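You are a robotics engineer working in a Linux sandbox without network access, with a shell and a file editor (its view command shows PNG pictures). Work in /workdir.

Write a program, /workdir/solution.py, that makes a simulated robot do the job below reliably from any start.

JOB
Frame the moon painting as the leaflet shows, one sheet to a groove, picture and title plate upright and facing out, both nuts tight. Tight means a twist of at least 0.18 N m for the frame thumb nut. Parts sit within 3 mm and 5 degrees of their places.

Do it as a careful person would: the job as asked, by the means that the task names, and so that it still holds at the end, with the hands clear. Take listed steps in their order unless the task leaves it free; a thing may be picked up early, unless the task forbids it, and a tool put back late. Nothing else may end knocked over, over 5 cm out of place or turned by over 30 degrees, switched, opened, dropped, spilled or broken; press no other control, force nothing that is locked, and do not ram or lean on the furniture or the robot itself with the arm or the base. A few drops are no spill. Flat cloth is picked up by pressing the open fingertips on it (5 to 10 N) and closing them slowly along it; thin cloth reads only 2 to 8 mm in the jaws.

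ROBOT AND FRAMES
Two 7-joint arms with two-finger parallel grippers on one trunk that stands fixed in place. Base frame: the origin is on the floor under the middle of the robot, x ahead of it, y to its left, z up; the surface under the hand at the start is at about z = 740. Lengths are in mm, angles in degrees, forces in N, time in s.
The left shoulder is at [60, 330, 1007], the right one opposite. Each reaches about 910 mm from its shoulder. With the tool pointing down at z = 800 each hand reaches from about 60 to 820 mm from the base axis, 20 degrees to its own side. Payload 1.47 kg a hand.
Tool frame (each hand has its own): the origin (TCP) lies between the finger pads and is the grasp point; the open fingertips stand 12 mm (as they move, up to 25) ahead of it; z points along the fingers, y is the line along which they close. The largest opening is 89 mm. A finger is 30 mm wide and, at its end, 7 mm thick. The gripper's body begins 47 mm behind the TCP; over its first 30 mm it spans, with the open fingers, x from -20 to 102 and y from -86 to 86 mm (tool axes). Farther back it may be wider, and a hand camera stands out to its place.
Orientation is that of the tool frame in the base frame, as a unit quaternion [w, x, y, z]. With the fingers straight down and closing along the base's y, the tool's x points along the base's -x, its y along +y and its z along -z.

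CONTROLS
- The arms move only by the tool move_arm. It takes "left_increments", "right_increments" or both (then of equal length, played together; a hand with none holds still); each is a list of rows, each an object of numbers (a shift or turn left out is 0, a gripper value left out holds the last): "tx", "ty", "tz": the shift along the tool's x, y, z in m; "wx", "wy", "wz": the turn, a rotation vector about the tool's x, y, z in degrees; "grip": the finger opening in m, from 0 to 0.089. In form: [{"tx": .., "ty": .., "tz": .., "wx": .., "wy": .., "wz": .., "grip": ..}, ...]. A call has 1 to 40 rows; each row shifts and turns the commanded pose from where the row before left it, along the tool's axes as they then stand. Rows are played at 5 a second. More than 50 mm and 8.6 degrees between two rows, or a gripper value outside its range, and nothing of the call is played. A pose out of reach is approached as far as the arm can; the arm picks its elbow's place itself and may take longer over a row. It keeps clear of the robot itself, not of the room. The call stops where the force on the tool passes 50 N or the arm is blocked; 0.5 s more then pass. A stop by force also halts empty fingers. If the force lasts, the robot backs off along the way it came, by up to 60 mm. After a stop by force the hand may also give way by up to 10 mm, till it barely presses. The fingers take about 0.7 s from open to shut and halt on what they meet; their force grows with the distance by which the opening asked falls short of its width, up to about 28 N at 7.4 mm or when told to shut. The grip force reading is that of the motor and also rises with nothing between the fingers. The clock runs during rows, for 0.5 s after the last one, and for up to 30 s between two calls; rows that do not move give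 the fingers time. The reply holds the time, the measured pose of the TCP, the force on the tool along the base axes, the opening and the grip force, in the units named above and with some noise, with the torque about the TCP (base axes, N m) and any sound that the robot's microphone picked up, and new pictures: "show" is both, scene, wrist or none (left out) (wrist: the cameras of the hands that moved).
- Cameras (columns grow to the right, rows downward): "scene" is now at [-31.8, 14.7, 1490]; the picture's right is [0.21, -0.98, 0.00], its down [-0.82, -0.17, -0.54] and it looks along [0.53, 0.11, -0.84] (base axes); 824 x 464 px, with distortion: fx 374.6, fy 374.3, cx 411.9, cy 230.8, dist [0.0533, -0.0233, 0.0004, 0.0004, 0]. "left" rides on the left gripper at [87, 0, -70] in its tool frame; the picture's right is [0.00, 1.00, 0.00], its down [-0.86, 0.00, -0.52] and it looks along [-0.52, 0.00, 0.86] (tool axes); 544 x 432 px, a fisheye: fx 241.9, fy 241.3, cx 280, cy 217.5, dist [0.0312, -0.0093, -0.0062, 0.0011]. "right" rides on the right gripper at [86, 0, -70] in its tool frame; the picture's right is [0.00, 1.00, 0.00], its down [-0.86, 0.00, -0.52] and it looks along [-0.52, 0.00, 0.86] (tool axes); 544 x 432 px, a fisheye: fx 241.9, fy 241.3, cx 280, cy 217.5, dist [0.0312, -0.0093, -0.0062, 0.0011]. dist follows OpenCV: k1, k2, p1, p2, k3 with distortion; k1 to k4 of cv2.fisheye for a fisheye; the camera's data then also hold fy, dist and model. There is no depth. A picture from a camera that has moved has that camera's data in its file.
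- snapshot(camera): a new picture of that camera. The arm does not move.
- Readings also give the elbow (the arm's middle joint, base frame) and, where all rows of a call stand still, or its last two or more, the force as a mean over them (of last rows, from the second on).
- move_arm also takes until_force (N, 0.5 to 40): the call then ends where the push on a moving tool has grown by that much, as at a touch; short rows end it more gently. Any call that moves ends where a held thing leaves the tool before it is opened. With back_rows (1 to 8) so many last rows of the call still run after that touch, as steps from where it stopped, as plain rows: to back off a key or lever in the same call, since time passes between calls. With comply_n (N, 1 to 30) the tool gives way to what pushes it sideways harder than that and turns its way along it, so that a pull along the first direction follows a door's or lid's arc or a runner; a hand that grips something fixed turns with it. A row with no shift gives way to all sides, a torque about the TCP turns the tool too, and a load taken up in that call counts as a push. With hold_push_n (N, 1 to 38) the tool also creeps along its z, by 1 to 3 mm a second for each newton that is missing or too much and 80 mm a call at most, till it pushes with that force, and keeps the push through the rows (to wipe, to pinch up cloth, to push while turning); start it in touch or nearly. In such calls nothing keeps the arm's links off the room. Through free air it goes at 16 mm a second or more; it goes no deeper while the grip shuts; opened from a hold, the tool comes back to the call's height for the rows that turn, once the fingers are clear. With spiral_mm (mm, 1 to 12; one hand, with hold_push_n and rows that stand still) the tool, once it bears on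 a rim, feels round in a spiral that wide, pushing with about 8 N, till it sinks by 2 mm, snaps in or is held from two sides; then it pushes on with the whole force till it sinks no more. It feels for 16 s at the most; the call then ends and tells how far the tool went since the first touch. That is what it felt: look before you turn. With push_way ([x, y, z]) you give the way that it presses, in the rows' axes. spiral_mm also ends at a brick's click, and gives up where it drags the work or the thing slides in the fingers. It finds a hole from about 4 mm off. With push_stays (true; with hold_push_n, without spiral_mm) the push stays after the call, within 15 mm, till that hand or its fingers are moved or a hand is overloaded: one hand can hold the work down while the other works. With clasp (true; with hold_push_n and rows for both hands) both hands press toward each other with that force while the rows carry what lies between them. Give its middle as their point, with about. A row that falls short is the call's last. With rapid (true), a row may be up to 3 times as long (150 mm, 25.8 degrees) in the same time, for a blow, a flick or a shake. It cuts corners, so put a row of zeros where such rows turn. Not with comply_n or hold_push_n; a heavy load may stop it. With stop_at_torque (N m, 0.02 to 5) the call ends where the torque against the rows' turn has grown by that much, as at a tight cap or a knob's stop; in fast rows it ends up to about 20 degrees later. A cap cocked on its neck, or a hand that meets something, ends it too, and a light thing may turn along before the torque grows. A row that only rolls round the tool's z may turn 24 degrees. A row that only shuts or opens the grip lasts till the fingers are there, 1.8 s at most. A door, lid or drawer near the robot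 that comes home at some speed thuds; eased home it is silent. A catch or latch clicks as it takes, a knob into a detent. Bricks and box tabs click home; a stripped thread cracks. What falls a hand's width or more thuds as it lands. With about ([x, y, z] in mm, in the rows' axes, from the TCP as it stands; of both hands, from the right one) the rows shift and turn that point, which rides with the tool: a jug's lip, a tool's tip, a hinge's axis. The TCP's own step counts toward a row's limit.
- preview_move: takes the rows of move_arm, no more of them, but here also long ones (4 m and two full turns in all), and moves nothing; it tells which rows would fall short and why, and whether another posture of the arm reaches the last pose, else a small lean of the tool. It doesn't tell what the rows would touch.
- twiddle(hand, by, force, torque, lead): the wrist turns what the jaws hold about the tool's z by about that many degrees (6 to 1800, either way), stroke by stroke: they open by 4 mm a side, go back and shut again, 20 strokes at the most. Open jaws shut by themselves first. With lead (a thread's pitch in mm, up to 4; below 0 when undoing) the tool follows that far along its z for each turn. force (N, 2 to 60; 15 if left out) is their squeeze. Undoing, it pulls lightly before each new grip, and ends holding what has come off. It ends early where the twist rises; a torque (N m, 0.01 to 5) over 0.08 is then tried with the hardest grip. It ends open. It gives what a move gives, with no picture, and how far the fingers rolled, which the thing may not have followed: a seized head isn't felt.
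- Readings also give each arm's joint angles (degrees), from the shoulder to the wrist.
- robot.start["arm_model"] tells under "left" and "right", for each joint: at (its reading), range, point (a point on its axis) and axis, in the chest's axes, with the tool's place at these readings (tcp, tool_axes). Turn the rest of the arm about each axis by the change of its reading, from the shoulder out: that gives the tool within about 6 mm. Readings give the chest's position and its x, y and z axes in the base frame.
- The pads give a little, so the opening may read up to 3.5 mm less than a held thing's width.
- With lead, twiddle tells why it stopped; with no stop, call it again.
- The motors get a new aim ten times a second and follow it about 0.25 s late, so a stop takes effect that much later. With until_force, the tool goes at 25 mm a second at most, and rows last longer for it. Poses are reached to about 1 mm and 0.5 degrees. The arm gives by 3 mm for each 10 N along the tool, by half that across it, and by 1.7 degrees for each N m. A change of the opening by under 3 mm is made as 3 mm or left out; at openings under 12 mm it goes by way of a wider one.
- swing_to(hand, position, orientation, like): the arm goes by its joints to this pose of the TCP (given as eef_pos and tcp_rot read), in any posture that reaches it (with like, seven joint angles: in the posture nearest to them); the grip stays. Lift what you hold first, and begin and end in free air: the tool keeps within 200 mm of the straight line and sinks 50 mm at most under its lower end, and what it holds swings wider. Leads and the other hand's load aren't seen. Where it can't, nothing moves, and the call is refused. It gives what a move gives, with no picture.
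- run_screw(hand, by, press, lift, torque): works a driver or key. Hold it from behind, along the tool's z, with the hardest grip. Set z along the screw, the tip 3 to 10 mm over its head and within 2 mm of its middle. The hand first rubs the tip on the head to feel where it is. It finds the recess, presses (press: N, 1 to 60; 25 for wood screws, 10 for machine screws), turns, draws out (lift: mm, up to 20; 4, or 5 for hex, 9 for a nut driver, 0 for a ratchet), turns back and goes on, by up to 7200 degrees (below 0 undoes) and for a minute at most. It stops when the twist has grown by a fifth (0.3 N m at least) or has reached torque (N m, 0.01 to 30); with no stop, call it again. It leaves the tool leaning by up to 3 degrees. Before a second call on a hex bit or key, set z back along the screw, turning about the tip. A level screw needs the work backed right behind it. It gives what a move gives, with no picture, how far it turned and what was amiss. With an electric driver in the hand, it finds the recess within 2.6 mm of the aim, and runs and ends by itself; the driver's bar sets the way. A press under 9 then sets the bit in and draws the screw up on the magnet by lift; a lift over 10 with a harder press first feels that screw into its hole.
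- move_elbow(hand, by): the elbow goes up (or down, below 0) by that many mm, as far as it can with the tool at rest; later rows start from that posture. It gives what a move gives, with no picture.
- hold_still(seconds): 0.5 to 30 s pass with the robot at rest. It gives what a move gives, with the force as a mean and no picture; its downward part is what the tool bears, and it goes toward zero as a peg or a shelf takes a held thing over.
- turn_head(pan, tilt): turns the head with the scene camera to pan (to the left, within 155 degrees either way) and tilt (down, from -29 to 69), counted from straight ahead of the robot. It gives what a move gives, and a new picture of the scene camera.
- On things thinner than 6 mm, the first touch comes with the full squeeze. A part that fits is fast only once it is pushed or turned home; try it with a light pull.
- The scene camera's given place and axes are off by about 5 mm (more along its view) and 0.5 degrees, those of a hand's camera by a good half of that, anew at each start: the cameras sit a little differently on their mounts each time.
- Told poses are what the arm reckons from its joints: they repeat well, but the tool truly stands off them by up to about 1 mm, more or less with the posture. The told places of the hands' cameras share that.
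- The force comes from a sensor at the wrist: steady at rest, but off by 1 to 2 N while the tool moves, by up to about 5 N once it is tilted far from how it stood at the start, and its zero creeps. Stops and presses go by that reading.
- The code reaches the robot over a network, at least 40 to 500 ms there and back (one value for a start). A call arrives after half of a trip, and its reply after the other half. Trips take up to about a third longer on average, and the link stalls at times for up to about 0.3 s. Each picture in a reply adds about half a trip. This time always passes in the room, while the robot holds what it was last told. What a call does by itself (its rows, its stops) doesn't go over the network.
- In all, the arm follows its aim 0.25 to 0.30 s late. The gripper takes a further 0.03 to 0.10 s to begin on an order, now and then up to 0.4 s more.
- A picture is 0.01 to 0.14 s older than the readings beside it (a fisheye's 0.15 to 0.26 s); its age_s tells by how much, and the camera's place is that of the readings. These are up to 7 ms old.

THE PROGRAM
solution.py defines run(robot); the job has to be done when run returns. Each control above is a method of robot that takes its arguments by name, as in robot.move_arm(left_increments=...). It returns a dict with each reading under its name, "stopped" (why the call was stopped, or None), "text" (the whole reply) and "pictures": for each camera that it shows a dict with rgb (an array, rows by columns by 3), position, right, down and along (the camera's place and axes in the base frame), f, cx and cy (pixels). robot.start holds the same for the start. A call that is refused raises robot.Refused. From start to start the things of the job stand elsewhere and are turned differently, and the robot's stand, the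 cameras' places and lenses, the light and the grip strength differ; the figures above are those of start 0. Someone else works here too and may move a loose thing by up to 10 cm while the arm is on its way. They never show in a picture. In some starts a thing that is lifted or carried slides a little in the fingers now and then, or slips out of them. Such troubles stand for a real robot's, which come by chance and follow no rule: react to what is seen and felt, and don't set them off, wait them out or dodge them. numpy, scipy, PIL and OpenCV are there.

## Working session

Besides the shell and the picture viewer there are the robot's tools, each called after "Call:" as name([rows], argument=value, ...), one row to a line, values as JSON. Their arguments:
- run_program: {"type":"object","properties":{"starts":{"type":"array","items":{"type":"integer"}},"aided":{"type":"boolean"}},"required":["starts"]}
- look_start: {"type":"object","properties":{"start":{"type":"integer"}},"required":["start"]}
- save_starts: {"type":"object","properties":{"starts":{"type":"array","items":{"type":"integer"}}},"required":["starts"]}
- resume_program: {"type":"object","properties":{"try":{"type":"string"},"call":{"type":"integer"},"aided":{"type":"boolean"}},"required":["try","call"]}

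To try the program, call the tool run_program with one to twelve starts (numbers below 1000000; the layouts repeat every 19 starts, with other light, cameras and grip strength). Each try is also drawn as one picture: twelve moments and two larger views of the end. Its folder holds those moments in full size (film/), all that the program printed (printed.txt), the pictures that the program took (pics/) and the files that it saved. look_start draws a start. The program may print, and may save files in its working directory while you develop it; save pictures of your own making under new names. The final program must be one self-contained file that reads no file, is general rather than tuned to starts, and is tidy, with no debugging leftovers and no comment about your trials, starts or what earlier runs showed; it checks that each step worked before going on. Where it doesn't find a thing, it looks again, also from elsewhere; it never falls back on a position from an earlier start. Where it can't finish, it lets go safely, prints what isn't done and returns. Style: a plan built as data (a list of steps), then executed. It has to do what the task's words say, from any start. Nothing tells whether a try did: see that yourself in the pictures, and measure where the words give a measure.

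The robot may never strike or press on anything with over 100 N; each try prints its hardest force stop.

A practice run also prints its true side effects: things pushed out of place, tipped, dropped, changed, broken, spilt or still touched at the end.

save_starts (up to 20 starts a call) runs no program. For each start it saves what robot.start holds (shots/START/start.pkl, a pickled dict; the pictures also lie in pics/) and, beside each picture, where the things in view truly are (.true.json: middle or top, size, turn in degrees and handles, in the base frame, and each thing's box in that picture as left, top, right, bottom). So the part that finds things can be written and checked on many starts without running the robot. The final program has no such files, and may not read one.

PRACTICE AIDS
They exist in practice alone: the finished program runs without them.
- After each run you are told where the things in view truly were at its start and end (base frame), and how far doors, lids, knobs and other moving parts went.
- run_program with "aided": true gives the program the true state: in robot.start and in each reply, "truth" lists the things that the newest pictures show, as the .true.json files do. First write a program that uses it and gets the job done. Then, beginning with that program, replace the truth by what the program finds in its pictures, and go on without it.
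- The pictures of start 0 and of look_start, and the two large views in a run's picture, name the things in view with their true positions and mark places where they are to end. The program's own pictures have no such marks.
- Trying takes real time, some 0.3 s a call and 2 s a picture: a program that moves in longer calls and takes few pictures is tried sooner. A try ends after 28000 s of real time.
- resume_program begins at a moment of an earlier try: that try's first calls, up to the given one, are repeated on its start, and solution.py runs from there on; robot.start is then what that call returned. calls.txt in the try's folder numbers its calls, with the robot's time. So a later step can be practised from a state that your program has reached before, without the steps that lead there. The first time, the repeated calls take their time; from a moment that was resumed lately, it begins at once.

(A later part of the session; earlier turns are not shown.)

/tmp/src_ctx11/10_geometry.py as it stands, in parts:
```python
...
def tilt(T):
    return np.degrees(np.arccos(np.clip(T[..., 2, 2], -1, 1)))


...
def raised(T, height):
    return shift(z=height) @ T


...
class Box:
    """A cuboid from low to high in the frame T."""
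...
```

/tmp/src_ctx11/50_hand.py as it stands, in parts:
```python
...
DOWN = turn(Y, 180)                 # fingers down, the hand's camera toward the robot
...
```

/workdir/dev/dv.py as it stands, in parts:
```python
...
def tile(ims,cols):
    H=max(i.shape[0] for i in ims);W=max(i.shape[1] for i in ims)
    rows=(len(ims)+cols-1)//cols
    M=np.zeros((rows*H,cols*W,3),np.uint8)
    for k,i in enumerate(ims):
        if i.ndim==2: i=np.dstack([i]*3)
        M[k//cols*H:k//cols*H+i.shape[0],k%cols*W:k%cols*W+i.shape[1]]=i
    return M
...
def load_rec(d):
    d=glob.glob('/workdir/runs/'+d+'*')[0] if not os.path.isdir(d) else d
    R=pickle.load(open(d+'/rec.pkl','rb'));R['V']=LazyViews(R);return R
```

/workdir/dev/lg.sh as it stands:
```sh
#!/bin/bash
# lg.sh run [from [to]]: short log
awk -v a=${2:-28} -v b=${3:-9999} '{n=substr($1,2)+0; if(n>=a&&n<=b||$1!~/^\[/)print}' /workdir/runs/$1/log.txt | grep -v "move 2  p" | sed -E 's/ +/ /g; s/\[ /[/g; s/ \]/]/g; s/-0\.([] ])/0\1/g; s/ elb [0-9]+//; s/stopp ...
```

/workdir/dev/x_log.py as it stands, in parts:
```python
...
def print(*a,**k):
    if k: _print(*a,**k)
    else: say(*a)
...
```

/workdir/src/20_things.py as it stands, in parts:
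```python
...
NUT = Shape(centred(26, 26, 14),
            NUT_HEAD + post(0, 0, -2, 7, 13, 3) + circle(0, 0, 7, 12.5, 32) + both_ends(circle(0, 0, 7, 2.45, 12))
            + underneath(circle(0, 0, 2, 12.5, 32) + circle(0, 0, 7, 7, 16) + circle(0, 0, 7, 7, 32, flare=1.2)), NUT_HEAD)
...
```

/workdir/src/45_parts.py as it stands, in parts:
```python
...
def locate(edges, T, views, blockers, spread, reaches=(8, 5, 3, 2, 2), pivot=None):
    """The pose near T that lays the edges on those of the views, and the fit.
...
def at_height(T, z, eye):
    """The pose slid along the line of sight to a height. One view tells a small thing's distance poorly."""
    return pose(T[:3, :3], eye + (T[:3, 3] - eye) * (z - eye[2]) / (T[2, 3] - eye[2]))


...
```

View /tmp/n.png

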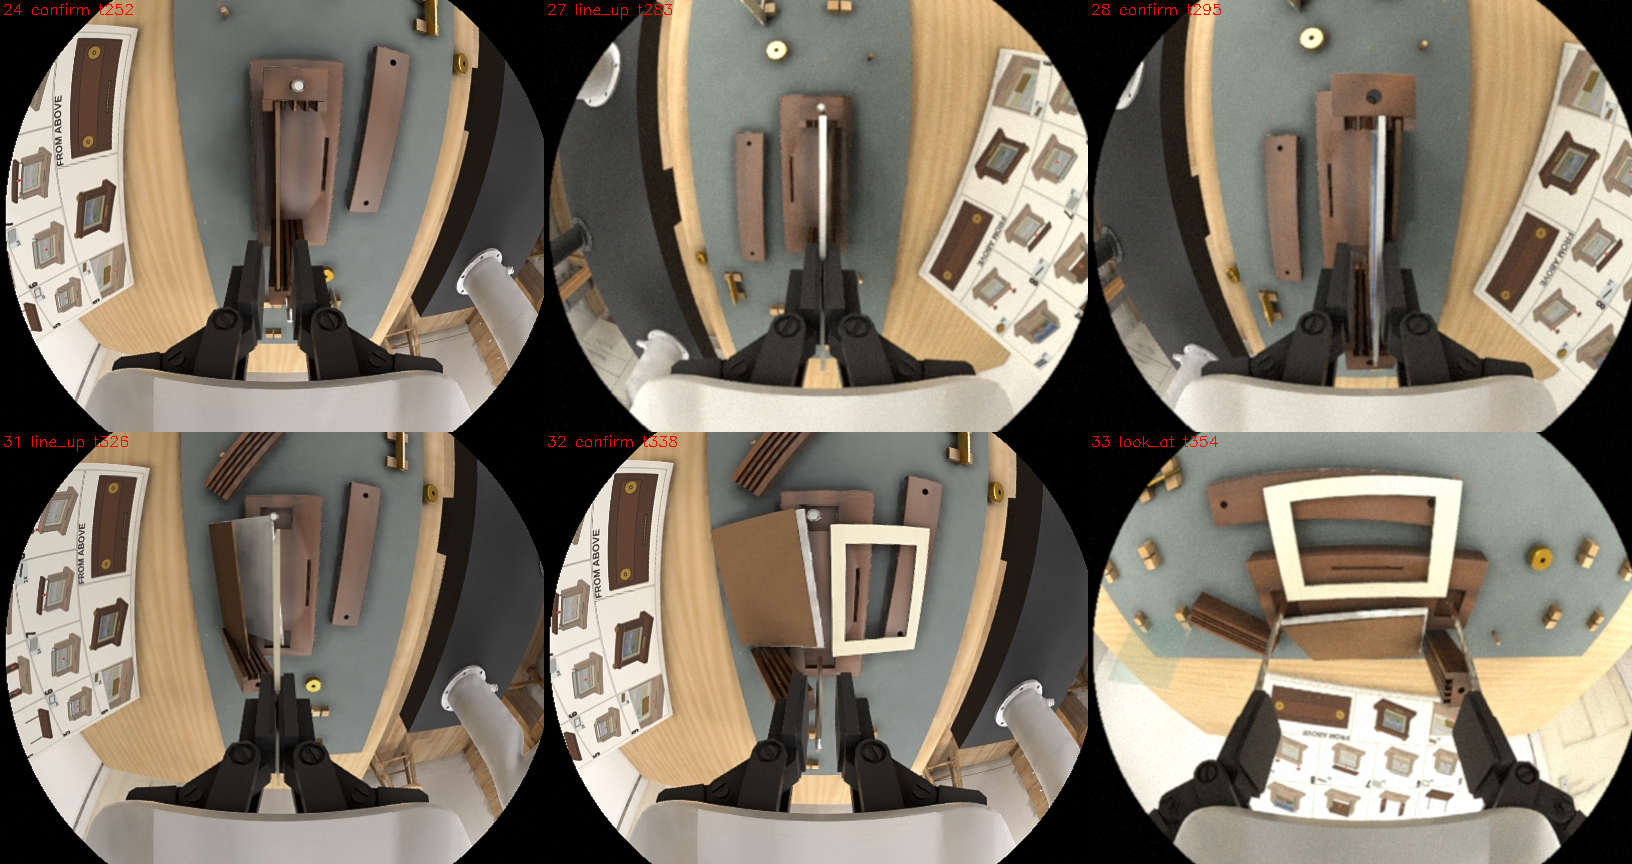

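```bash
cd /workdir; grep "TAKE\|LOWER\|SAY" runs/041_start87/log.txt | cut -c1-170 | sed -n 1,40p; grep -n "foot/line_up\|foot/shows" runs/041_start87/log.txt | awk '{print $1,$2,$7,$8}' | head -5
```

```text
[28] TAKE side left lean 0>0 slant 0 op 60  w 36 cost 0.0 at [-150.4  -29.9   56.2] tilt 0 to [38. 82. 72.] t0 cpu 24
[41] LOWER side True aim [ 0. -0.] at [-0.  -0.8  0.2] turn [ 0.1  0.1 -0.1]
[44] TAKE side left lean 0>0 slant 0 op 60  w 36 cost 0.0 at [  51.7 -159.2   56. ] tilt 0 to [ 38.  -82.4  71.9] t0 cpu 25
[60] LOWER side True aim [0. 0.] at [ 0.8 -0.   0.7] turn [ 0.  -0.2  0.1]
[63] TAKE backing board left lean 0>0 slant 0 op 28  w 2 cost 0.0 at [ 56.9 289.9  56.9] tilt 4 to [47.9  0.  74.1] t0 cpu 25
[72] SAY backing board: it slipped out of the left hand; looking again.
[113] TAKE backing board left lean 0>0 slant 0 op 28  w 2 cost 0.0 at [ 60.8 289.8  57.2] tilt 0 to [47.8  0.1 73.8] t0 cpu 44
[126] LOWER backing board True aim [-0. -0.] at [-0.2 -0.1 14.8] turn [-0.   0.2 -0. ]
[129] TAKE painting left lean 0>0 slant 0 op 28  w 2 cost 0.0 at [ -42.9 -289.5   57.4] tilt 3 to [41.6  0.  74. ] t0 cpu 44
[142] LOWER painting True aim [0. 0.] at [ 0.4 -0.5 14. ] turn [ 0.  -0.1 -0. ]
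[145] TAKE mount left lean 0>0 slant 0 op 28  w 2 cost 0.0 at [-42.7 289.8  56.4] tilt 3 to [34.8 -0.3 73.9] t0 cpu 45
[158] LOWER mount True aim [0. 0.] at [ 0.7  0.4 13.9] turn [ 0.1 -0.1  0.1]
[161] TAKE pane left lean 0>0 slant 0 op 28  w 2 cost 0.0 at [  62.3 -289.1   57.3] tilt 3 to [28.1  0.1 73.9] t0 cpu 45
[174] LOWER pane True aim [0. 0.] at [ 0.1  0.3 14.5] turn [-0.   0.  -0.1]
[177] TAKE rail left lean 0>0 slant 0 op 64  w 40 cost 0.0 at [-84.8   0.4   6.8] tilt 0 to [ 37.9  -0.5 134.9] t0 cpu 46
[190] LOWER rail True aim [0. 0.] at [-0.5 -0.4  0.4] turn [-0.1 -0.2 -0. ]
[195] TAKE nut left lean 0>0 slant 0 op 46  w 26 cost 0.0 at [-76.7 164.5   7.1] tilt 0 to [ 38.3  83.1 155.2] t0 cpu 49
[208] LOWER nut False aim [ 0. -0.] at [ 0.5 -0.4  6.9] turn [0.1 0.  0.2]
[213] LOWER nut False aim [-0.8  0.5] at [-0.6  0.8  7. ] turn [-0.   0.4 -0.2]
[218] LOWER nut False aim [-1.  -0.5] at [-1.4 -0.4 12.1] turn [ 0.1 -0.1  0.4]
[223] LOWER nut False aim [0.7 0.7] at [0.9 1.  7.2] turn [ 0.1  0.1 -0.4]
[228] LOWER nut False aim [-0.4 -1.1] at [-0.4 -0.5 11.5] turn [ 0.2 -0.1  0.1]
[235] LOWER nut False aim [ 1.9 -0.6] at [ 2.1 -0.7 10.7] turn [0.  0.1 0.2]
[240] LOWER nut False aim [ 0.1 -1.9] at [ 0.7 -1.1  7.4] turn [ 0.1 -0.1 -0.2]
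[245] LOWER nut False aim [-2.2  0.8] at [-1.1  1.6 12.1] turn [ 0.2 -0.3  0.1]
[250] LOWER nut False aim [-1.  -2.3] at [-0.1 -1.4  7. ] turn [0.1 0.2 0. ]
[257] LOWER nut True aim [0.2 1.2] at [ 0.8  1.3 -4.5] turn [ 0.4 -0.3  0. ]
[278] SAY left nut tight: the nut is not on its seat; looking again.
[356] TAKE nut left lean 0>0 slant 0 op 46  w 26 cost 0.0 at [131.4 -82.8   7.1] tilt 0 to [ 31.6  90.2 155. ] t0 cpu 86
[369] LOWER nut False aim [ 0. -0.] at [0.5 0.  9.2] turn [ 0.2 -0.2 -0.1]
[374] LOWER nut False aim [-1. -0.] at [-1.1 -0.1  9.1] turn [-0.  -0.3  0.1]
[379] LOWER nut False aim [-0.1  0.8] at [0.4 1.1 9.1] turn [ 0.1 -0.4  0.2]
[384] LOWER nut False aim [ 0.  -1.1] at [ 0.7 -0.5  9.3] turn [ 0.2 -0.3 -0.2]
[389] LOWER nut False aim [-0.8 -1.4] at [ 0.2 -1.3  9. ] turn [ 0.  -0.1  0.2]
[394] LOWER nut False aim [-1.5  0.9] at [-0.5  1.3  8.8] turn [-0.3 -0.1 -0.3]
[399] LOWER nut False aim [1.5 0.1] at [2.1 0.6 8.7] turn [0.1 0.1 0.2]
[404] LOWER nut False aim [-1.8 -1.2] at [-1.4 -1.   8.8] turn [-0.2 -0.4  0.1]
[409] LOWER nut False aim [-2.5  0.8] at [-1.9  1.2  8.7] turn [-0.2 -0.3 -0.2]
[414] LOWER nut False aim [ 1.5 -1.5] at [ 2.1 -1.6  8.8] turn [-0.2 -0.2 -0. ]
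[419] LOWER nut False aim [0.7 1.5] at [1.1 1.7 8.7] turn [ 0.1 -0.2 -0.1]
20:[39] foot/line_up 0.94 n
26:[44] foot/shows_seated 0.89 n
35:[56] foot/line_up 0.93 n
43:[63] foot/shows_seated 0.91 n
68:[125] foot/line_up 0.95 n
```

```bash
cd /workdir; grep "TAKE\|LOWER\|SAY" runs/041_start82/log.txt | cut -c1-170 | sed -n 1,45p
```

```text
[28] TAKE side left lean 0>0 slant 0 op 60  w 36 cost 0.0 at [139.4  28.9  55.9] tilt 0 to [37.9 81.9 72. ] t0 cpu 61
[46] LOWER side True aim [0. 0.] at [ 0.1 -1.9  0.2] turn [ 0.1  0.  -0.1]
[49] TAKE side left lean 0>0 slant 0 op 49  w 25 cost 1.5 at [  65.2 -153.5   56. ] tilt 0 to [ 36.5 -81.7  71.9] t0 cpu 62
[57] SAY right side: it slipped out of the left hand; looking again.
[84] TAKE side left lean 0>0 slant 0 op 49  w 25 cost 1.5 at [  63.1 -151.1   56. ] tilt 0 to [ 37.  -81.6  71.8] t0 cpu 94
[93] SAY right side: it slipped out of the left hand; looking again.
[121] TAKE side left lean 0>0 slant 0 op 49  w 25 cost 1.5 at [  62.3 -151.    56. ] tilt 0 to [ 36.9 -81.9  71.7] t0 cpu 111
[136] LOWER side True aim [0. 0.] at [1.5 0.2 0.8] turn [ 0.2 -0.2  0.3]
[139] TAKE backing board left lean 0>0 slant 0 op 28  w 2 cost 0.0 at [ 57.1 290.4  56.6] tilt 4 to [48.  -0.7 74. ] t0 cpu 112
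[152] LOWER backing board True aim [-0.  0.] at [ 0.2 -0.2 14.4] turn [0.  0.  0.2]
[155] TAKE painting left lean 0>0 slant 0 op 28  w 2 cost 0.0 at [ -43.2 -289.8   56.9] tilt 4 to [42.5 -0.8 74. ] t0 cpu 112
[168] LOWER painting True aim [-0. -0.] at [ 0.1  0.1 14.2] turn [ 0.1 -0.  -0. ]
[171] TAKE mount left lean 0>0 slant 0 op 28  w 2 cost 0.0 at [-42.3 290.4  56.2] tilt 2 to [36.1 -0.7 74.1] t0 cpu 113
[181] SAY mount: it slipped out of the left hand; looking again.
[221] TAKE mount left lean 0>0 slant 0 op 28  w 2 cost 0.0 at [-44.7 291.5  57.4] tilt 5 to [35.7 -0.9 73.9] t0 cpu 151
[234] LOWER mount True aim [0. 0.] at [-0.1  0.2 14.5] turn [ 0.1  0.1 -0. ]
[237] TAKE pane left lean 10>10 slant 0 op 28  w 2 cost 0.0 at [  62.3 -289.6   57. ] tilt 3 to [28.9 -0.1 74. ] t0 cpu 152
[250] LOWER pane False aim [0. 0.] at [  1.1   0.3 106.9] turn [-0.3  0.  -0.2]
[256] LOWER pane False aim [-0.8 -0.4] at [ -0.1  -0.8 106.5] turn [0.  0.  0.1]
[262] LOWER pane False aim [-1.5  0. ] at [ -0.7  -0.1 106.5] turn [0.  0.1 0.1]
[268] LOWER pane True aim [ 0.1 -1.4] at [-0.2 -1.9 15.1] turn [-0.1  0.1  0.1]
[271] TAKE rail left lean 0>0 slant 0 op 64  w 40 cost 0.0 at [-85.    0.1   6.9] tilt 0 to [ 39.3  -0.2 135. ] t0 cpu 153
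[288] LOWER rail True aim [0. 0.] at [-1.3 -0.   1. ] turn [ 2.2 -3.1 -0.4]
[303] TAKE nut left lean 0>0 slant 0 op 46  w 26 cost 0.0 at [-49.2 162.4   6.9] tilt 0 to [ 39.7  83.1 155.1] t0 cpu 157
[315] LOWER nut True aim [ 0. -0.] at [ 0.3 -0.1  0.6] turn [ 0.  -0.2 -0.3]
[329] TAKE nut left lean 8>15 slant 0 op 46  w 26 cost 1.4 at [169.1 -54.6   0.2] tilt 53 to [-90.  130.    9.6] t30 cpu 171
[338] SAY right nut: it slipped out of the left hand; looking again.
[417] SAY right nut: no nut is to be seen; looking again.
[495] SAY right nut: no nut is to be seen; looking again.
[573] SAY right nut: no nut is to be seen; looking again.
[653] SAY right nut: no nut is to be seen; looking again.
[731] SAY right nut: no nut is to be seen; looking again.
[810] SAY right nut: no nut is to be seen; looking again.
[889] SAY right nut: no nut is to be seen; looking again.
[967] SAY right nut: no nut is to be seen; looking again.
[1046] SAY right nut: no nut is to be seen; looking again.
[1124] SAY Stopped: the step "right nut" keeps failing. Not done: right nut, right nut tight, title plate.
```

```bash
cd /workdir; W=170 dev/lg.sh 041_start87 191 232 | grep -v "foot/.*sup 0.[2-6]"; cd dev; python3 - <<'EOF'
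from dv import *
R=load_rec('041_start87');V=R['V']
ims=[]
ns=[n for n in range(len(V)) if R['pics'][n]['why']=='line_up'][7:15]
for n in ns:
    v=V[n];im=cv2.resize(v.rgb[130:330,180:380,::-1],None,fx=2,fy=2,interpolation=cv2.INTER_CUBIC);cv2.putText(im,'%d %s t%.0f'%(n,v.why,v.t),(2,14),0,.5,(0,0,255),1);ims.append(im)
    print(n,v.tool[:3,3],[(t['name'][-4:],t['centre'],t['tilt']) for t in v.truth if 'nut' in t['name'] and t['centre'][2]>850 or 'foot' in t['name'] or 'rail' in t['name']])
cv2.imwrite('/tmp/n.png',tile(ims,4))
EOF
```

```text
[193] foot/shows_seated FOOT v [57] sup 0.83 n 246 d [0.1 -0.3 0.2] 0.0 err [-0.3 -0.3 -0.6] tilt 0.0/0
[193] foot/shows_seated FOOT v [57] sup 0.82 n 248 d [0. 0.3 0.1] 2.0 err [-0.3 -0.3 -0.5] tilt 0.1/0
[193] foot/shows_seated FOOT v [57] sup 0.74 n 259 d [0. -0.3 0.1] 2.0 err [-0.3 -0.3 -0.5] tilt 0.1/0
[193] shows_seated RAIL v [57] sup 0.84 n 118 d [-0.1 -0.2 0.3] 0.1 err [-0.4 -0.4 -0.3] tilt 0.1/0
[195] t512 l swin 0 like=[-57.7, -35.2, 45.5, 127.4, 24.7, 80.0, -97.48955292199916] p [280.2 570.2 1096.8] F [-0.5 0.7 0.7] T [-0.1, -0.07, 0.0] op 54.0 
[195] TAKE nut left lean 0>0 slant 0 op 46 w 26 cost 0.0 at [-76.7 164.5 7.1] tilt 0 to [38.3 83.1 155.2] t0 cpu 49
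[198] sight NUT v [58] sup 0.93 n 74 d [-0.1 0.1 -0.1] 0.0 err [-0.4 0.5 -0.8] tilt 0.0/0
[200] t525 l move 7 until_=5 p [416.8 425.8 779.7] F [-0.2 0.7 0.9] T [-0.11, -0.04, 0.01] op 46.0 
[201] sight NUT v [59] sup 0.70 n 74 d [-0.3 -0.1 0.] 0.0 err [-0.7 0.3 -0.7] tilt 0.0/0
[205] t533 l move 3 until_=4 p [532.9 346.3 944.1] F [-0.4 0.4 0.5] T [-0.06, -0.07, 0.0] op 25.6 
[206] foot/line_up FOOT v [60] sup 0.93 n 166 d [-0.5 0.7 0.] 0.1 err [-0.7 0.4 -0.7] tilt 0.0/0
[206] held v 60 sup 0.17 n 71 x1 d [0. 0. 0.] [0. 0. 0.] err [0.3 1.4 5.6] tilt 0.1/2
[207] t536 l move 7 until_=3.5 p [533. 346.4 934.] F [-0.4 0.8 1.2] T [-0.1, -0.05, 0.01] op 25.6 row 6: TOUCH 
[208] t537 l move 3 hold_p=8.0 p [533.1 346.4 934.] F [-3.1 0.8 7.4] T [-0.14, 0.06, 0.0] op 25.6 
[208] LOWER nut False aim [0. 0] at [0.5 -0.4 6.9] turn [0.1 0. 0.2]
[210] t540 l move 3 until_=4 p [532.4 346.3 943.] F [-0.4 0.4 0.1] T [-0.06, -0.06, 0.0] op 25.6 
[211] foot/line_up FOOT v [61] sup 0.87 n 162 d [-0.6 -0.2 0.] 0.3 err [-0.4 -0.8 -0.8] tilt 0.0/0
[211] held v 61 sup 0.18 n 70 x1 d [0. 0. 0.] [0. 0. 0.] err [0.6 0.1 6.3] tilt 0.1/2
[212] t542 l move 7 until_=3.5 p [530.9 347.5 934.1] F [-0.3 1. 1.] T [-0.06, -0.11, 0.01] op 25.6 row 6: TOUCH 
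[213] t544 l move 3 hold_p=8.0 p [531. 347.5 934.1] F [-3.1 1.2 7.2] T [-0.14, 0.02, 0.01] op 25.6 
[213] LOWER nut False aim [-0.8 0.5] at [-0.6 0.8 7.] turn [0 0.4 -0.2]
[215] t546 l move 3 until_=4 p [530.8 346.4 943.9] F [-0.4 0.8 0.4] T [-0.13, -0.05, 0.0] op 25.6 
[216] foot/line_up FOOT v [62] sup 0.89 n 159 d [-1.3 0.9 -0.1] 0.6 err [-0.7 -0.8 -0.9] tilt 0.1/0
[216] held v 62 sup 0.21 n 70 x1 d [0. 0. 0.] [0. 0. 0.] err [0. 0.4 6.] tilt 0.1/2
[217] t548 l move 7 until_=3.5 p [527.6 347.2 939.1] F [-0.4 0.2 0.9] T [-0.09, -0.06, 0.01] op 25.6 row 4: TOUCH 
[218] t549 l move 3 hold_p=8.0 p [527.8 347.2 939.] F [-2.7 0.6 7.4] T [-0.13, 0.05, 0.01] op 25.6 
[218] LOWER nut False aim [-1. -0.5] at [-1.4 -0.4 12.1] turn [0.1 -0.1 0.4]
[220] t552 l move 3 until_=4 p [529.2 347.4 942.9] F [-0.4 0.6 0.4] T [-0.09, -0.06, 0.0] op 25.6 
[221] foot/line_up FOOT v [63] sup 0.81 n 160 d [0.4 0.1 -0.2] 0.1 err [-0.3 -0.7 -1.] tilt 0.1/0
[221] foot/line_up FOOT v [63] sup 0.83 n 160 d [-2.8 0.3 -0.1] 2.0 err [-0.3 -0.6 -1.1] tilt 0.1/0
[221] foot/line_up FOOT v [63] sup 0.74 n 156 d [2.8 -0.2 -0.1] 1.9 err [-0.5 -0.7 -1.1] tilt 0.1/0
[221] foot/line_up FOOT v [63] sup 0.18 n 177 d [0.6 1. 0.] 0.0 err [-3.5 0.9 2.] tilt 0.1/0
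[221] held v 63 sup 0.18 n 71 x1 d [0. 0. 0.] [0. 0. 0.] err [-0.4 0.5 6.3] tilt 0.1/2
[222] t554 l move 7 until_=3.5 p [530.1 348.7 937.5] F [0. 0.5 0.2] T [-0.07, -0.01, 0.01] op 25.6 row 5: TOUCH 
[223] t555 l move 3 hold_p=8.0 p [530.3 348.8 934.] F [-4.5 0.7 9.4] T [-0.1, 0.1, 0.0] op 25.6 
[223] LOWER nut False aim [0.7 0.7] at [0.9 1. 7.2] turn [0.1 0.1 -0.4]
[225] t558 l move 3 until_=4 p [528.9 347.9 941.7] F [-0.1 0.5 0.1] T [-0.07, -0.01, 0.0] op 25.6 
[226] foot/line_up FOOT v [64] sup 0.86 n 157 d [-0.6 0.7 -0.1] 0.2 err [-0.9 -1. -0.9] tilt 0.0/0
[226] held v 64 sup 0.20 n 71 x1 d [0. 0. 0.] [0. 0. 0.] err [0.1 1.5 6.2] tilt 0.1/1
[227] t560 l move 6 until_=3.5 p [527.7 348.7 938.5] F [-0.4 0.7 0.4] T [-0.11, -0.06, 0.0] op 25.6 row 4: TOUCH 
[228] t561 l move 3 hold_p=8.0 p [528.1 347.9 938.4] F [-2.7 2.3 7.6] T [-0.01, 0.04, 0.0] op 25.6 
[228] LOWER nut False aim [-0.4 -1.1] at [-0.4 -0.5 11.5] turn [0.2 -0.1 0.1]
[230] t563 l move 3 until_=4 p [528.3 347.8 943.] F [-0.3 0.7 0.5] T [-0.1, -0.04, 0.01] op 25.6 
[231] foot/line_up FOOT v [65] sup 0.81 n 156 d [-0.9 1.1 -0.1] 0.8 err [-0.9 0.1 -0.9] tilt 0.1/0
[231] foot/line_up FOOT v [65] sup 0.80 n 156 d [-2.7 0.3 -0.1] 2.0 err [-0.8 0.2 -1.] tilt 0.1/0
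[231] foot/line_up FOOT v [65] sup 0.70 n 157 d [2.8 0 -0.1] 1.8 err [-1. 0.3 -1.] tilt 0.1/0
[231] held v 65 sup 0.20 n 70 x1 d [0. 0. 0.] [0. 0. 0.] err [0.9 0. 5.7] tilt 0.4/1
[232] t566 l move 3 until_=4 p [525.9 349.6 943.5] F [-0.5 0.4 -0.1] T [-0.07, -0.07, 0.01] op 25.6 
60 [533.  346.3 944.3] [('foot', [526.0, 263.0, 829.0], 0), ('rail', [534.0, 263.0, 887.0], 0), (' nut', [533.0, 346.0, 918.0], 2)]
61 [532.2 346.2 942.9] [('foot', [525.0, 264.0, 829.0], 0), ('rail', [534.0, 264.0, 887.0], 0), (' nut', [532.0, 347.0, 916.0], 2)]
62 [530.7 346.3 943.6] [('foot', [524.0, 265.0, 829.0], 0), ('rail', [532.0, 265.0, 888.0], 0), (' nut', [531.0, 347.0, 917.0], 2)]
63 [529.4 347.4 943. ] [('foot', [524.0, 265.0, 829.0], 0), ('rail', [532.0, 265.0, 887.0], 0), (' nut', [530.0, 348.0, 916.0], 2)]
64 [528.9 348.  941.7] [('foot', [524.0, 266.0, 829.0], 0), ('rail', [531.0, 266.0, 887.0], 0), (' nut', [529.0, 348.0, 915.0], 1)]
65 [528.4 347.8 943.1] [('foot', [523.0, 266.0, 829.0], 0), ('rail', [530.0, 266.0, 887.0], 0), (' nut', [528.0, 349.0, 917.0], 1)]
66 [525.9 349.6 943.6] [('foot', [523.0, 266.0, 829.0], 0), ('rail', [530.0, 266.0, 887.0], 0), (' nut', [526.0, 350.0, 917.0], 1)]
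67 [526.8 349.5 943. ] [('foot', [523.0, 266.0, 829.0], 0), ('rail', [530.0, 266.0, 887.0], 0), (' nut', [527.0, 350.0, 916.0], 1)]
```

View /tmp/n.png

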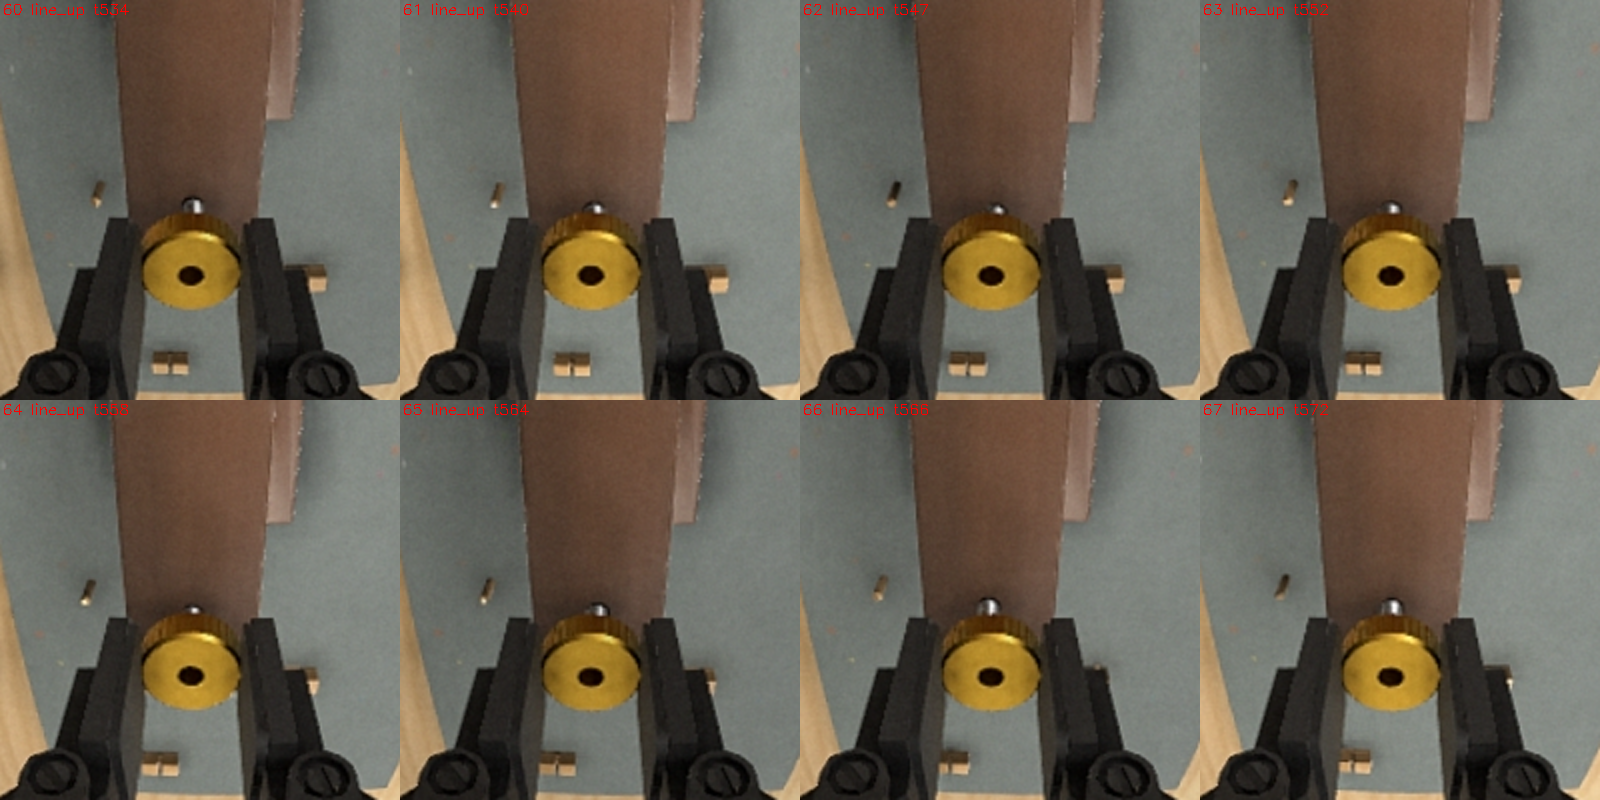

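```bash
cd /workdir; W=200 dev/lg.sh 041_start82 329 339;  sed -n '334,340p' runs/041_start82/all.txt | cut -c1-150; echo; for f in runs/03[4-8]*/log.txt runs/041*/log.txt; do awk -v f=$(dirname $f) '/TAKE/{p=$3;n=0} /held v/&&p=="nut"{n++; if($6<0.55&&n<2)print f,$0}' $f; done | cut -c1-150; echo; W=170 dev/lg.sh 041_start87 251 279 | grep -v "foot/"
```

```text
[329] foot/shows_seated FOOT v [99] sup 0.79 n 147 d [-0.2 0.7 -0.1] 0.5 err [-1.4 -0.4 0.6] tilt 0.0/0
[329] foot/shows_seated FOOT v [99] sup 0.79 n 146 d [-2.9 0.2 -0.1] 1.9 err [-1.3 -0.4 0.5] tilt 0.0/0
[329] foot/shows_seated FOOT v [99] sup 0.79 n 146 d [2.8 -0.4 -0.1] 1.9 err [-1.5 -0.4 0.5] tilt 0.0/0
[329] foot/shows_seated FOOT v [99] sup 0.43 n 141 d [-0.4 0.9 0.] 0.7 err [-0.9 -0.8 3.6] tilt 0.0/0
[329] foot/shows_seated FOOT v [99] sup 0.42 n 149 d [2. -0.8 0] 1.3 err [-3.2 -1.4 3.6] tilt 0.0/0
[329] shows_seated NUT v [99] sup 0.86 n 74 d [-0.2 -0.7 0] 0.1 err [-0.9 -1.2 0.6] tilt 0.1/0
[329] NO MOVE nut 24
[329] NO MOVE nut 864
[329] TAKE nut left lean 8>15 slant 0 op 46 w 26 cost 1.4 at [169.1 -54.6 0.2] tilt 53 to [-90. 130. 9.6] t30 cpu 171
[332] sight NUT v [100] sup 0.85 n 85 d [0.1 0.1 0.] 0.6 err [-1.1 0.1 2.] tilt 52.0/50
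[334] t1197 l move 7 until_=5 p [659.3 113.7 778.5] F [0.2 -0.1 -0.4] T [0.0, 0.05, 0.01] op 44.4 
[335] sight NUT v [101] sup 0.77 n 43 d [-0.2 0 0.1] 0.4 err [-1.2 0.1 2.] tilt 51.6/50
[338] t1210 l move 40 p [489. 232.6 976.8] F [0.4 -0.3 -0.1] T [0.03, 0.07, -0.01] op 0.0 row 35: the held thing left the tool 
[338] SAY right nut: it slipped out of the left hand; looking again.
334 l follow touch 7 [659.3, 113.7, 778.5] [-0.34, 7.11, 0.57] [-142.0, -55.0, 149.0, 71.0, 30.0, 68.0, -175.0]
335 l stay look 1 [659.5, 113.6, 778.7] [-0.34, 7.0, 0.57] [-142.0, -55.0, 149.0, 71.0, 30.0, 68.0, -175.0]
336 l stay grip 2 [659.5, 113.6, 778.7] [-0.34, 7.0, 0.57] [-142.0, -55.0, 149.0, 71.0, 30.0, 68.0, -175.0]
337 l follow move 4 [659.3, 113.4, 808.7] [-0.34, 7.0, 0.57] [-141.0, -53.0, 148.0, 70.0, 29.0, 72.0, -175.0]
338 l follow travel 40 [489.0, 232.6, 976.8] [2.61, 14.94, 172.8] [-101.0, 14.0, 114.0, 122.0, -4.0, 64.0, 9.0]
339 l rise withdraw 1 [488.7, 233.6, 982.4] [2.78, 14.94, 172.8] [-101.0, 15.0, 114.0, 121.0, -4.0, 66.0, 9.0]
340 l follow travel 19 [450.1, 434.0, 1022.8] [0.0, -0.0, 71.29] [-106.0, 52.0, 118.0, 119.0, -44.0, 91.0, -86.0]

runs/041_start87 [206] held v 60 sup 0.17 n 71 x1 d [0. 0. 0.] [0. 0. 0.] err [0.3 1.4 5.6] tilt 0.1/2

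[252] t589 l move 3 until_=4 p [527.3 353.9 947.] F [-1. 3.4 -0.7] T [-0.07, 0.05, -0.01] op 25.6 
[253] held v 70 sup 0.20 n 70 x1 d [0. 0. 0.] [0. 0. 0.] err [0.8 -0.7 5.] tilt 0.1/4
[254] t591 l move 3 until_=4 p [526.3 352.1 951.4] F [-0.1 0.7 0.6] T [-0.1, -0.03, 0.0] op 25.6 row 3: TOUCH 
[256] held v 71 sup 0.39 n 74 x1 d [0. 0. 0.] [0. 0. 0.] err [-0.9 -0.5 -10.6] tilt 0.7/6
[257] t595 l move 7 until_=3.5 p [526.1 352.1 938.7] F [-0.5 0.5 -0.1] T [-0.07, -0.08, 0.01] op 25.6 
[257] LOWER nut True aim [0.2 1.2] at [0.8 1.3 -4.5] turn [0.4 -0.3 0.]
[260] shows_seated NUT v [72] sup 0.50 n 74 d [0.1 -0.2 -0.2] 0.1 err [-0.3 -3.1 1.8] tilt 0.1/23
[264] surround NUT v [73] sup 0.52 n 74 d [1.6 -0.6 -1.7] 0.0 err [0.9 -1.7 0.5] tilt 0.0/23
[265] t607 l move 7 until_=5 p [527.9 352.6 927.2] F [-0.3 0.9 0.6] T [-0.14, -0.04, 0.01] op 43.6 
[266] t609 l twid 0 by=1300 force=15 torque=0.25 lead=1.0 p [529.2 353.4 939.4] F [-0.5 0.9 0.5] T [-0.14, -0.08, 0.0] op 0.0 the grip shut on nothing 
[269] shows_seated NUT v [74] sup 0.26 n 74 d [0.4 1.4 -0.4] 0.1 err [-3.8 8.3 -1.2] tilt 0.1/0
[278] shows_seated NUT v [75, 76, 77] sup 0.20 n 222 d [0.4 -0.7 -1.1] 0.0 err [-3.9 6.1 -1.8] tilt 0.0/0
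[278] SAY left nut tight: the nut is not on its seat; looking again.
```

```bash
cd /workdir; for f in runs/03[4-8]*/log.txt runs/041*/log.txt; do awk -v f=$(dirname $f) '/TAKE/{p=$3;n=0} /held v/{n++; if(n<2)print f,p,$0}' $f; done | python3 -c "
import sys,re,numpy as np,collections
C=collections.Counter()
for l in sys.stdin:
    p=l.split()[1];C[p]+=1
    m=re.search(r'd \[([^\]]*)\] \[([^\]]*)\] (?:err \[([^\]]*)\] tilt (\S+))?',l)
    if not m: continue
    d=np.array(m[1].split(),float);r=np.array(m[2].split(),float);e=np.array((m[3] or '0 0 0').split(),float)
    if np.linalg.norm(d)>3 or np.linalg.norm(r)>3 or e[2]>1.5: print(l.split()[0][5:],p,re.search(r'sup \S+',l)[0],d,r,e,m[4])
print(C)"
```

```text
034_start54 side sup 0.82 [8.7 1.  6. ] [ 0.  10.5 -0. ] [4.9 8.8 0.2] 10.6/0
035_start51 backing sup 0.92 [-0.  -0.3 -0. ] [ 0.3  0.  -0.2] [0.3 1.7 3.2] 0.4/3
035_start52 mount sup 0.62 [ 0.  -0.4 -0. ] [ 0.   0.  -0.1] [-0.1 -0.9  2.1] 0.3/180
035_start52 pane sup 0.53 [ 0.   0.5 -0. ] [-0.   0.  -0.1] [ 0.  -1.1  8.8] 0.1/179
036_start55 pane sup 0.81 [ 0.  -0.2 -0. ] [ 0. -0. -0.] [-0.7 -1.4  8. ] 0.3/0
036_start61 side sup 0.94 [1.1 0.1 4.5] [ 0.1  0.8 -0. ] [ 0.1 -1.6 -0.8] 0.6/0
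036_start61 backing sup 0.81 [ 0.   0.1 -0. ] [-0.   0.  -0.1] [-1.9 -0.4  3.6] 0.5/0
036_start63 mount sup 0.61 [ 0.  -0.2 -0. ] [-0.  0.  0.] [ 1.3 -1.5  2.7] 0.2/180
036_start63 pane sup 0.86 [ 0.  -0.1 -0. ] [-0.   0.   0.1] [ 1.5 -0.6  5.3] 0.1/0
038_start68 side sup 0.78 [2.1 0.4 6.9] [-0.   1.4  0. ] [-1.4 -1.3  0.5] 1.4/1
038_start72 side sup 0.86 [0.6 0.7 4.8] [-0.   1.3  0. ] [-0.1 -0.8 -0.8] 1.3/1
038_start72 side sup 0.89 [-0.   0.6 17.1] [0.  0.1 0. ] [-0.6  1.  -0.5] 0.0/0
038_start74 side sup 0.86 [0.7 1.  2.8] [ 0.  -0.4  0. ] [-1.2  1.7  1.1] 0.4/0
038_start74 painting sup 0.98 [ 0.   1.1 -0. ] [-0.  0. -0.] [-1.2  1.6  4.7] 0.2/0
038_start74 rail sup 0.74 [0.6 1.2 3.9] [-0.  -0.3  0.1] [-0.6  0.9  0.2] 0.6/0
038_start77 backing sup 0.88 [-0. -0. -0.] [ 0.  -0.  -0.1] [-0.5 -1.8  4.1] 0.0/0
038_start77 painting sup 0.91 [-0.  -0.1 -0. ] [ 0. -0. -0.] [ 0.8 -2.8  5.7] 0.3/0
038_start77 plate sup 0.73 [0.8 0.  1.8] [-0.   1.6  0. ] [ 2.4 -0.9  1.7] 88.5/89
041_start82 painting sup 0.82 [-0.  -0.1 -0. ] [-0.1  0.   0.1] [-0.4  0.4  4.8] 0.2/0
041_start82 mount sup 0.98 [ 0.  -0.2  0. ] [-0.1  0.   0.1] [-0.3  0.2  1.8] 0.0/0
041_start84 painting sup 0.75 [-0.   0.4  0. ] [0.  0.  0.1] [-0.3  0.   2.8] 0.2/0
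041_start85 backing sup 0.89 [ 0. -0.  0.] [-0.   0.   0.1] [-0.1 -0.9  2.7] 0.1/0
041_start85 painting sup 0.88 [ 0.  -0.1 -0. ] [ 0.  0. -0.] [ 0.1 -0.3  5. ] 0.1/0
041_start87 mount sup 0.90 [0.  0.5 0. ] [ 0.2  0.  -0.1] [-0.  -0.4  3.6] 0.5/0
041_start87 nut sup 0.17 [0. 0. 0.] [0. 0. 0.] [0.3 1.4 5.6] 0.1/2
041_start90 rail sup 0.79 [-0.3  0.3  3.3] [-0.   0.8  0.1] [-0.4  0.2 -2.7] 1.0/0
Counter({'side': 105, 'nut': 88, 'mount': 58, 'pane': 56, 'backing': 49, 'painting': 47, 'rail': 41, 'plate': 40})
```

```bash
cd /workdir/dev; cat > t_heldnut.py <<'EOF'
from dv import *
rows=[]
for d in sorted(glob.glob('/workdir/runs/038*')+glob.glob('/workdir/runs/041*')):
    R=load_rec(d);V=R['V'];k=0;last=None
    for r in R['rec']:
        if r['who']=='sight': last=r
        if r.get('name')!='NUT' or r['who']!='sight_held' or last is None: continue
        last=None if '87' not in d or k>2 else last;k+=1
        v=V[r['views'][0]];ts=[t for t in v.truth if 'nut' in t['name'] and np.linalg.norm(r['T'][:3,3]-t['centre'])<15]
        if not ts: continue
        bl=[Box(*b) for b in r['blockers']];out=[]
        for spread in ((2,1,1.5,.2,1.5,.2),(3,1,4,.2,1.5,.2),(0.3,1,4,.2,1.5,.2)):
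            fits=[locate(NUT.edges,raised(r['T'],-dn),[v],bl,spread,r['reaches'],r['pivot']) for dn in (0,5,10)]
            T,f=max(fits,key=lambda e:e[1].support);A=v.tool[:3,:3].T
            out+=[f.support,*(A@(T-r['T'])[:3,3])[::2]]
        H=at_height(r['R'],r['T'][2,3],v.eye)
        print(d[-7:],v.n,'lean %2.0f'%tilt(v.tool@DOWN),'true slide %.1f'%(r['T'][2,3]-ts[0]['centre'][2]),'now dx %.1f'%(A@(H-r['T'])[:3,3])[0],np.array(out),flush=True)
EOF
python3 t_heldnut.py
```

```text
start67 58 lean  0 true slide 0.1 now dx 0.2 [ 0.83 -0.26  0.5   0.89 -1.93  1.97  0.79 -0.01  0.31]
start67 64 lean 15 true slide -0.1 now dx 1.6 [0.91 0.9  0.45 0.9  0.03 1.32 0.91 0.04 1.24]
start68 90 lean  0 true slide 0.0 now dx 0.8 [ 0.83  0.46  0.34  0.88 -0.79  1.47  0.86 -0.07  0.87]
start68 110 lean  0 true slide 0.1 now dx 0.4 [ 0.8  -2.58  2.96  0.8  -1.33  1.8   0.73 -0.01  0.49]
start69 93 lean  0 true slide -0.4 now dx -1.1 [ 0.73 -0.99 -0.15  0.79 -1.98  0.74  0.71 -0.02 -1.07]
start70 48 lean  0 true slide -0.4 now dx 1.5 [ 0.92  0.55  1.04  0.94 -0.57  2.12  0.92  0.03  1.55]
start70 54 lean  0 true slide -1.0 now dx 0.4 [ 0.81 -0.37  0.82  0.81 -2.    2.37  0.66 -0.    0.61]
start71 46 lean  0 true slide 1.3 now dx 0.1 [ 0.93 -2.76  2.71  0.96 -1.03  1.11  0.92 -0.    0.18]
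start71 52 lean  0 true slide -0.0 now dx 0.2 [ 0.94 -0.32  0.52  0.96 -0.89  1.05  0.96 -0.02  0.33]
start73 80 lean  0 true slide -0.4 now dx 0.1 [ 0.88 -0.31  0.42  0.88 -0.69  0.77  0.88  0.02  0.13]
start73 89 lean 14 true slide 0.8 now dx -0.2 [ 0.81 -0.43  0.24  0.84 -0.92  0.77  0.8  -0.06 -0.12]
start74 54 lean  0 true slide 2.1 now dx 1.9 [0.92 0.77 1.22 0.94 0.22 1.8  0.94 0.03 1.97]
start74 74 lean  0 true slide 1.0 now dx 0.7 [ 0.8   0.1   0.69  0.83 -1.33  2.02  0.8  -0.    0.81]
start75 70 lean  0 true slide 0.9 now dx 0.9 [ 0.78 -2.54  3.22  0.73 -1.06  1.95  0.7  -0.05  1.04]
start75 76 lean  0 true slide 0.1 now dx -0.2 [ 0.68 -3.32  2.99  0.71 -2.02  1.78  0.58  0.   -0.1 ]
start76 73 lean  0 true slide -0.4 now dx 1.0 [ 0.77  0.16  0.89  0.8  -1.2   2.04  0.78 -0.01  1.06]
start76 92 lean  0 true slide -0.5 now dx 2.6 [0.78 1.76 0.92 0.81 1.52 1.19 0.73 0.   2.59]
start77 88 lean  0 true slide -0.5 now dx 1.6 [ 0.78  0.7   0.9   0.81 -0.88  2.29  0.82  0.01  1.53]
start77 100 lean  0 true slide -0.7 now dx 0.7 [ 0.7  -2.6   3.02  0.76 -1.33  1.91  0.66 -0.02  0.8 ]
start78 76 lean  0 true slide -0.7 now dx 1.4 [0.79 0.64 0.79 0.83 0.14 1.28 0.83 0.03 1.38]
start78 84 lean 15 true slide -1.0 now dx -0.4 [ 0.86 -0.42  0.18  0.86 -0.79  0.55  0.83  0.07 -0.3 ]
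start79 57 lean  0 true slide -0.4 now dx 0.8 [ 0.94  0.26  0.56  0.96 -0.9   1.64  0.94  0.02  0.79]
start79 63 lean  0 true slide 0.4 now dx 0.4 [ 0.93 -2.64  3.14  0.94 -1.81  2.33  0.78  0.    0.55]
start81 109 lean  0 true slide 0.0 now dx 0.7 [ 0.66 -2.89  3.15  0.67 -2.03  2.33  0.61 -0.01  0.73]
start81 115 lean 29 true slide 0.1 now dx 2.1 [ 0.87  0.74  0.37  0.88  0.57  0.55  0.88 -0.03  1.14]
start82 96 lean  0 true slide 0.5 now dx 0.2 [ 0.81 -0.25  0.45  0.86 -2.04  2.22  0.76 -0.    0.23]
start83 72 lean  0 true slide 0.9 now dx 0.5 [ 0.73 -2.96  3.32  0.8  -1.67  2.18  0.68 -0.01  0.65]
start83 78 lean  0 true slide 0.8 now dx 0.7 [ 0.72  0.17  0.57  0.72 -0.16  0.91  0.73 -0.01  0.76]
start84 103 lean  0 true slide -0.0 now dx 0.7 [ 0.73 -2.95  3.39  0.79 -2.36  2.79  0.64 -0.09  0.9 ]
start84 109 lean  0 true slide -0.3 now dx 0.6 [ 0.84  0.03  0.56  0.85 -0.65  1.21  0.85  0.01  0.62]
start85 43 lean  0 true slide -0.5 now dx 0.5 [ 0.95 -2.65  3.34  0.97 -2.11  2.77  0.84  0.01  0.62]
start85 50 lean 15 true slide 0.2 now dx 0.6 [ 0.69  0.17  0.61  0.7  -0.33  1.12  0.69 -0.03  0.83]
start86 44 lean 15 true slide -0.2 now dx 1.0 [0.8  0.35 0.48 0.78 0.05 0.81 0.76 0.04 0.83]
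start86 51 lean 15 true slide 0.1 now dx 1.8 [0.83 0.78 0.63 0.84 0.3  1.13 0.84 0.06 1.36]
start87 60 lean  0 true slide 5.5 now dx -0.7 [ 0.73 -2.2   8.75  0.71  0.02  6.57  0.71  0.01  6.59]
start87 61 lean  0 true slide 6.1 now dx -0.6 [0.7  0.61 5.78 0.7  0.07 6.39 0.7  0.03 6.44]
start87 62 lean  0 true slide 5.8 now dx -0.8 [ 0.71  0.48  5.74  0.78 -1.2   7.48  0.72  0.04  6.23]
start87 63 lean  0 true slide 6.2 now dx -0.7 [ 0.67  0.5   5.68  0.73 -1.2   7.42  0.7   0.03  6.19]
start87 115 lean  0 true slide -0.3 now dx 0.4 [ 0.79 -0.1   0.52  0.83 -0.55  0.94  0.72 -0.    0.47]
start87 165 lean  0 true slide -0.5 now dx 0.8 [ 0.71 -2.81  3.28  0.73 -0.46  1.2   0.69 -0.    0.85]
start87 215 lean  0 true slide -0.3 now dx 0.7 [ 0.66 -2.93  3.24  0.68 -2.33  2.64  0.65 -0.09  0.88]
start87 265 lean  0 true slide -0.7 now dx -0.9 [ 0.6  -0.97  0.06  0.61 -1.26  0.33  0.63 -0.03 -0.64]
start87 316 lean  0 true slide -0.1 now dx 0.9 [ 0.73 -2.86  3.34  0.77 -1.07  1.72  0.67 -0.01  0.92]
start87 407 lean 15 true slide -3.2 now dx 0.9 [ 0.63  0.43  0.79  0.65 -1.88  3.08  0.61 -1.29  2.56]
start88 60 lean  0 true slide 0.2 now dx 0.8 [ 0.84  0.18  0.61  0.88 -0.48  1.23  0.86  0.01  0.79]
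start88 94 lean 15 true slide 0.4 now dx 1.5 [ 0.86  0.48  0.7   0.88 -0.13  1.33  0.86  0.06  1.14]
start89 46 lean  0 true slide 0.2 now dx 0.0 [ 0.95 -2.85  3.07  0.96 -1.98  2.17  0.74  0.03  0.02]
start89 52 lean  0 true slide 0.1 now dx 0.4 [ 0.95 -0.1   0.53  0.95 -0.4   0.86  0.95 -0.05  0.52]
start90 43 lean  0 true slide -0.6 now dx 0.8 [ 0.8  -2.45  2.92  0.76 -1.05  1.74  0.69 -0.01  0.82]
start90 49 lean  0 true slide -1.3 now dx 1.4 [ 0.68  0.59  0.82  0.74 -1.01  2.14  0.73  0.    1.35]
```

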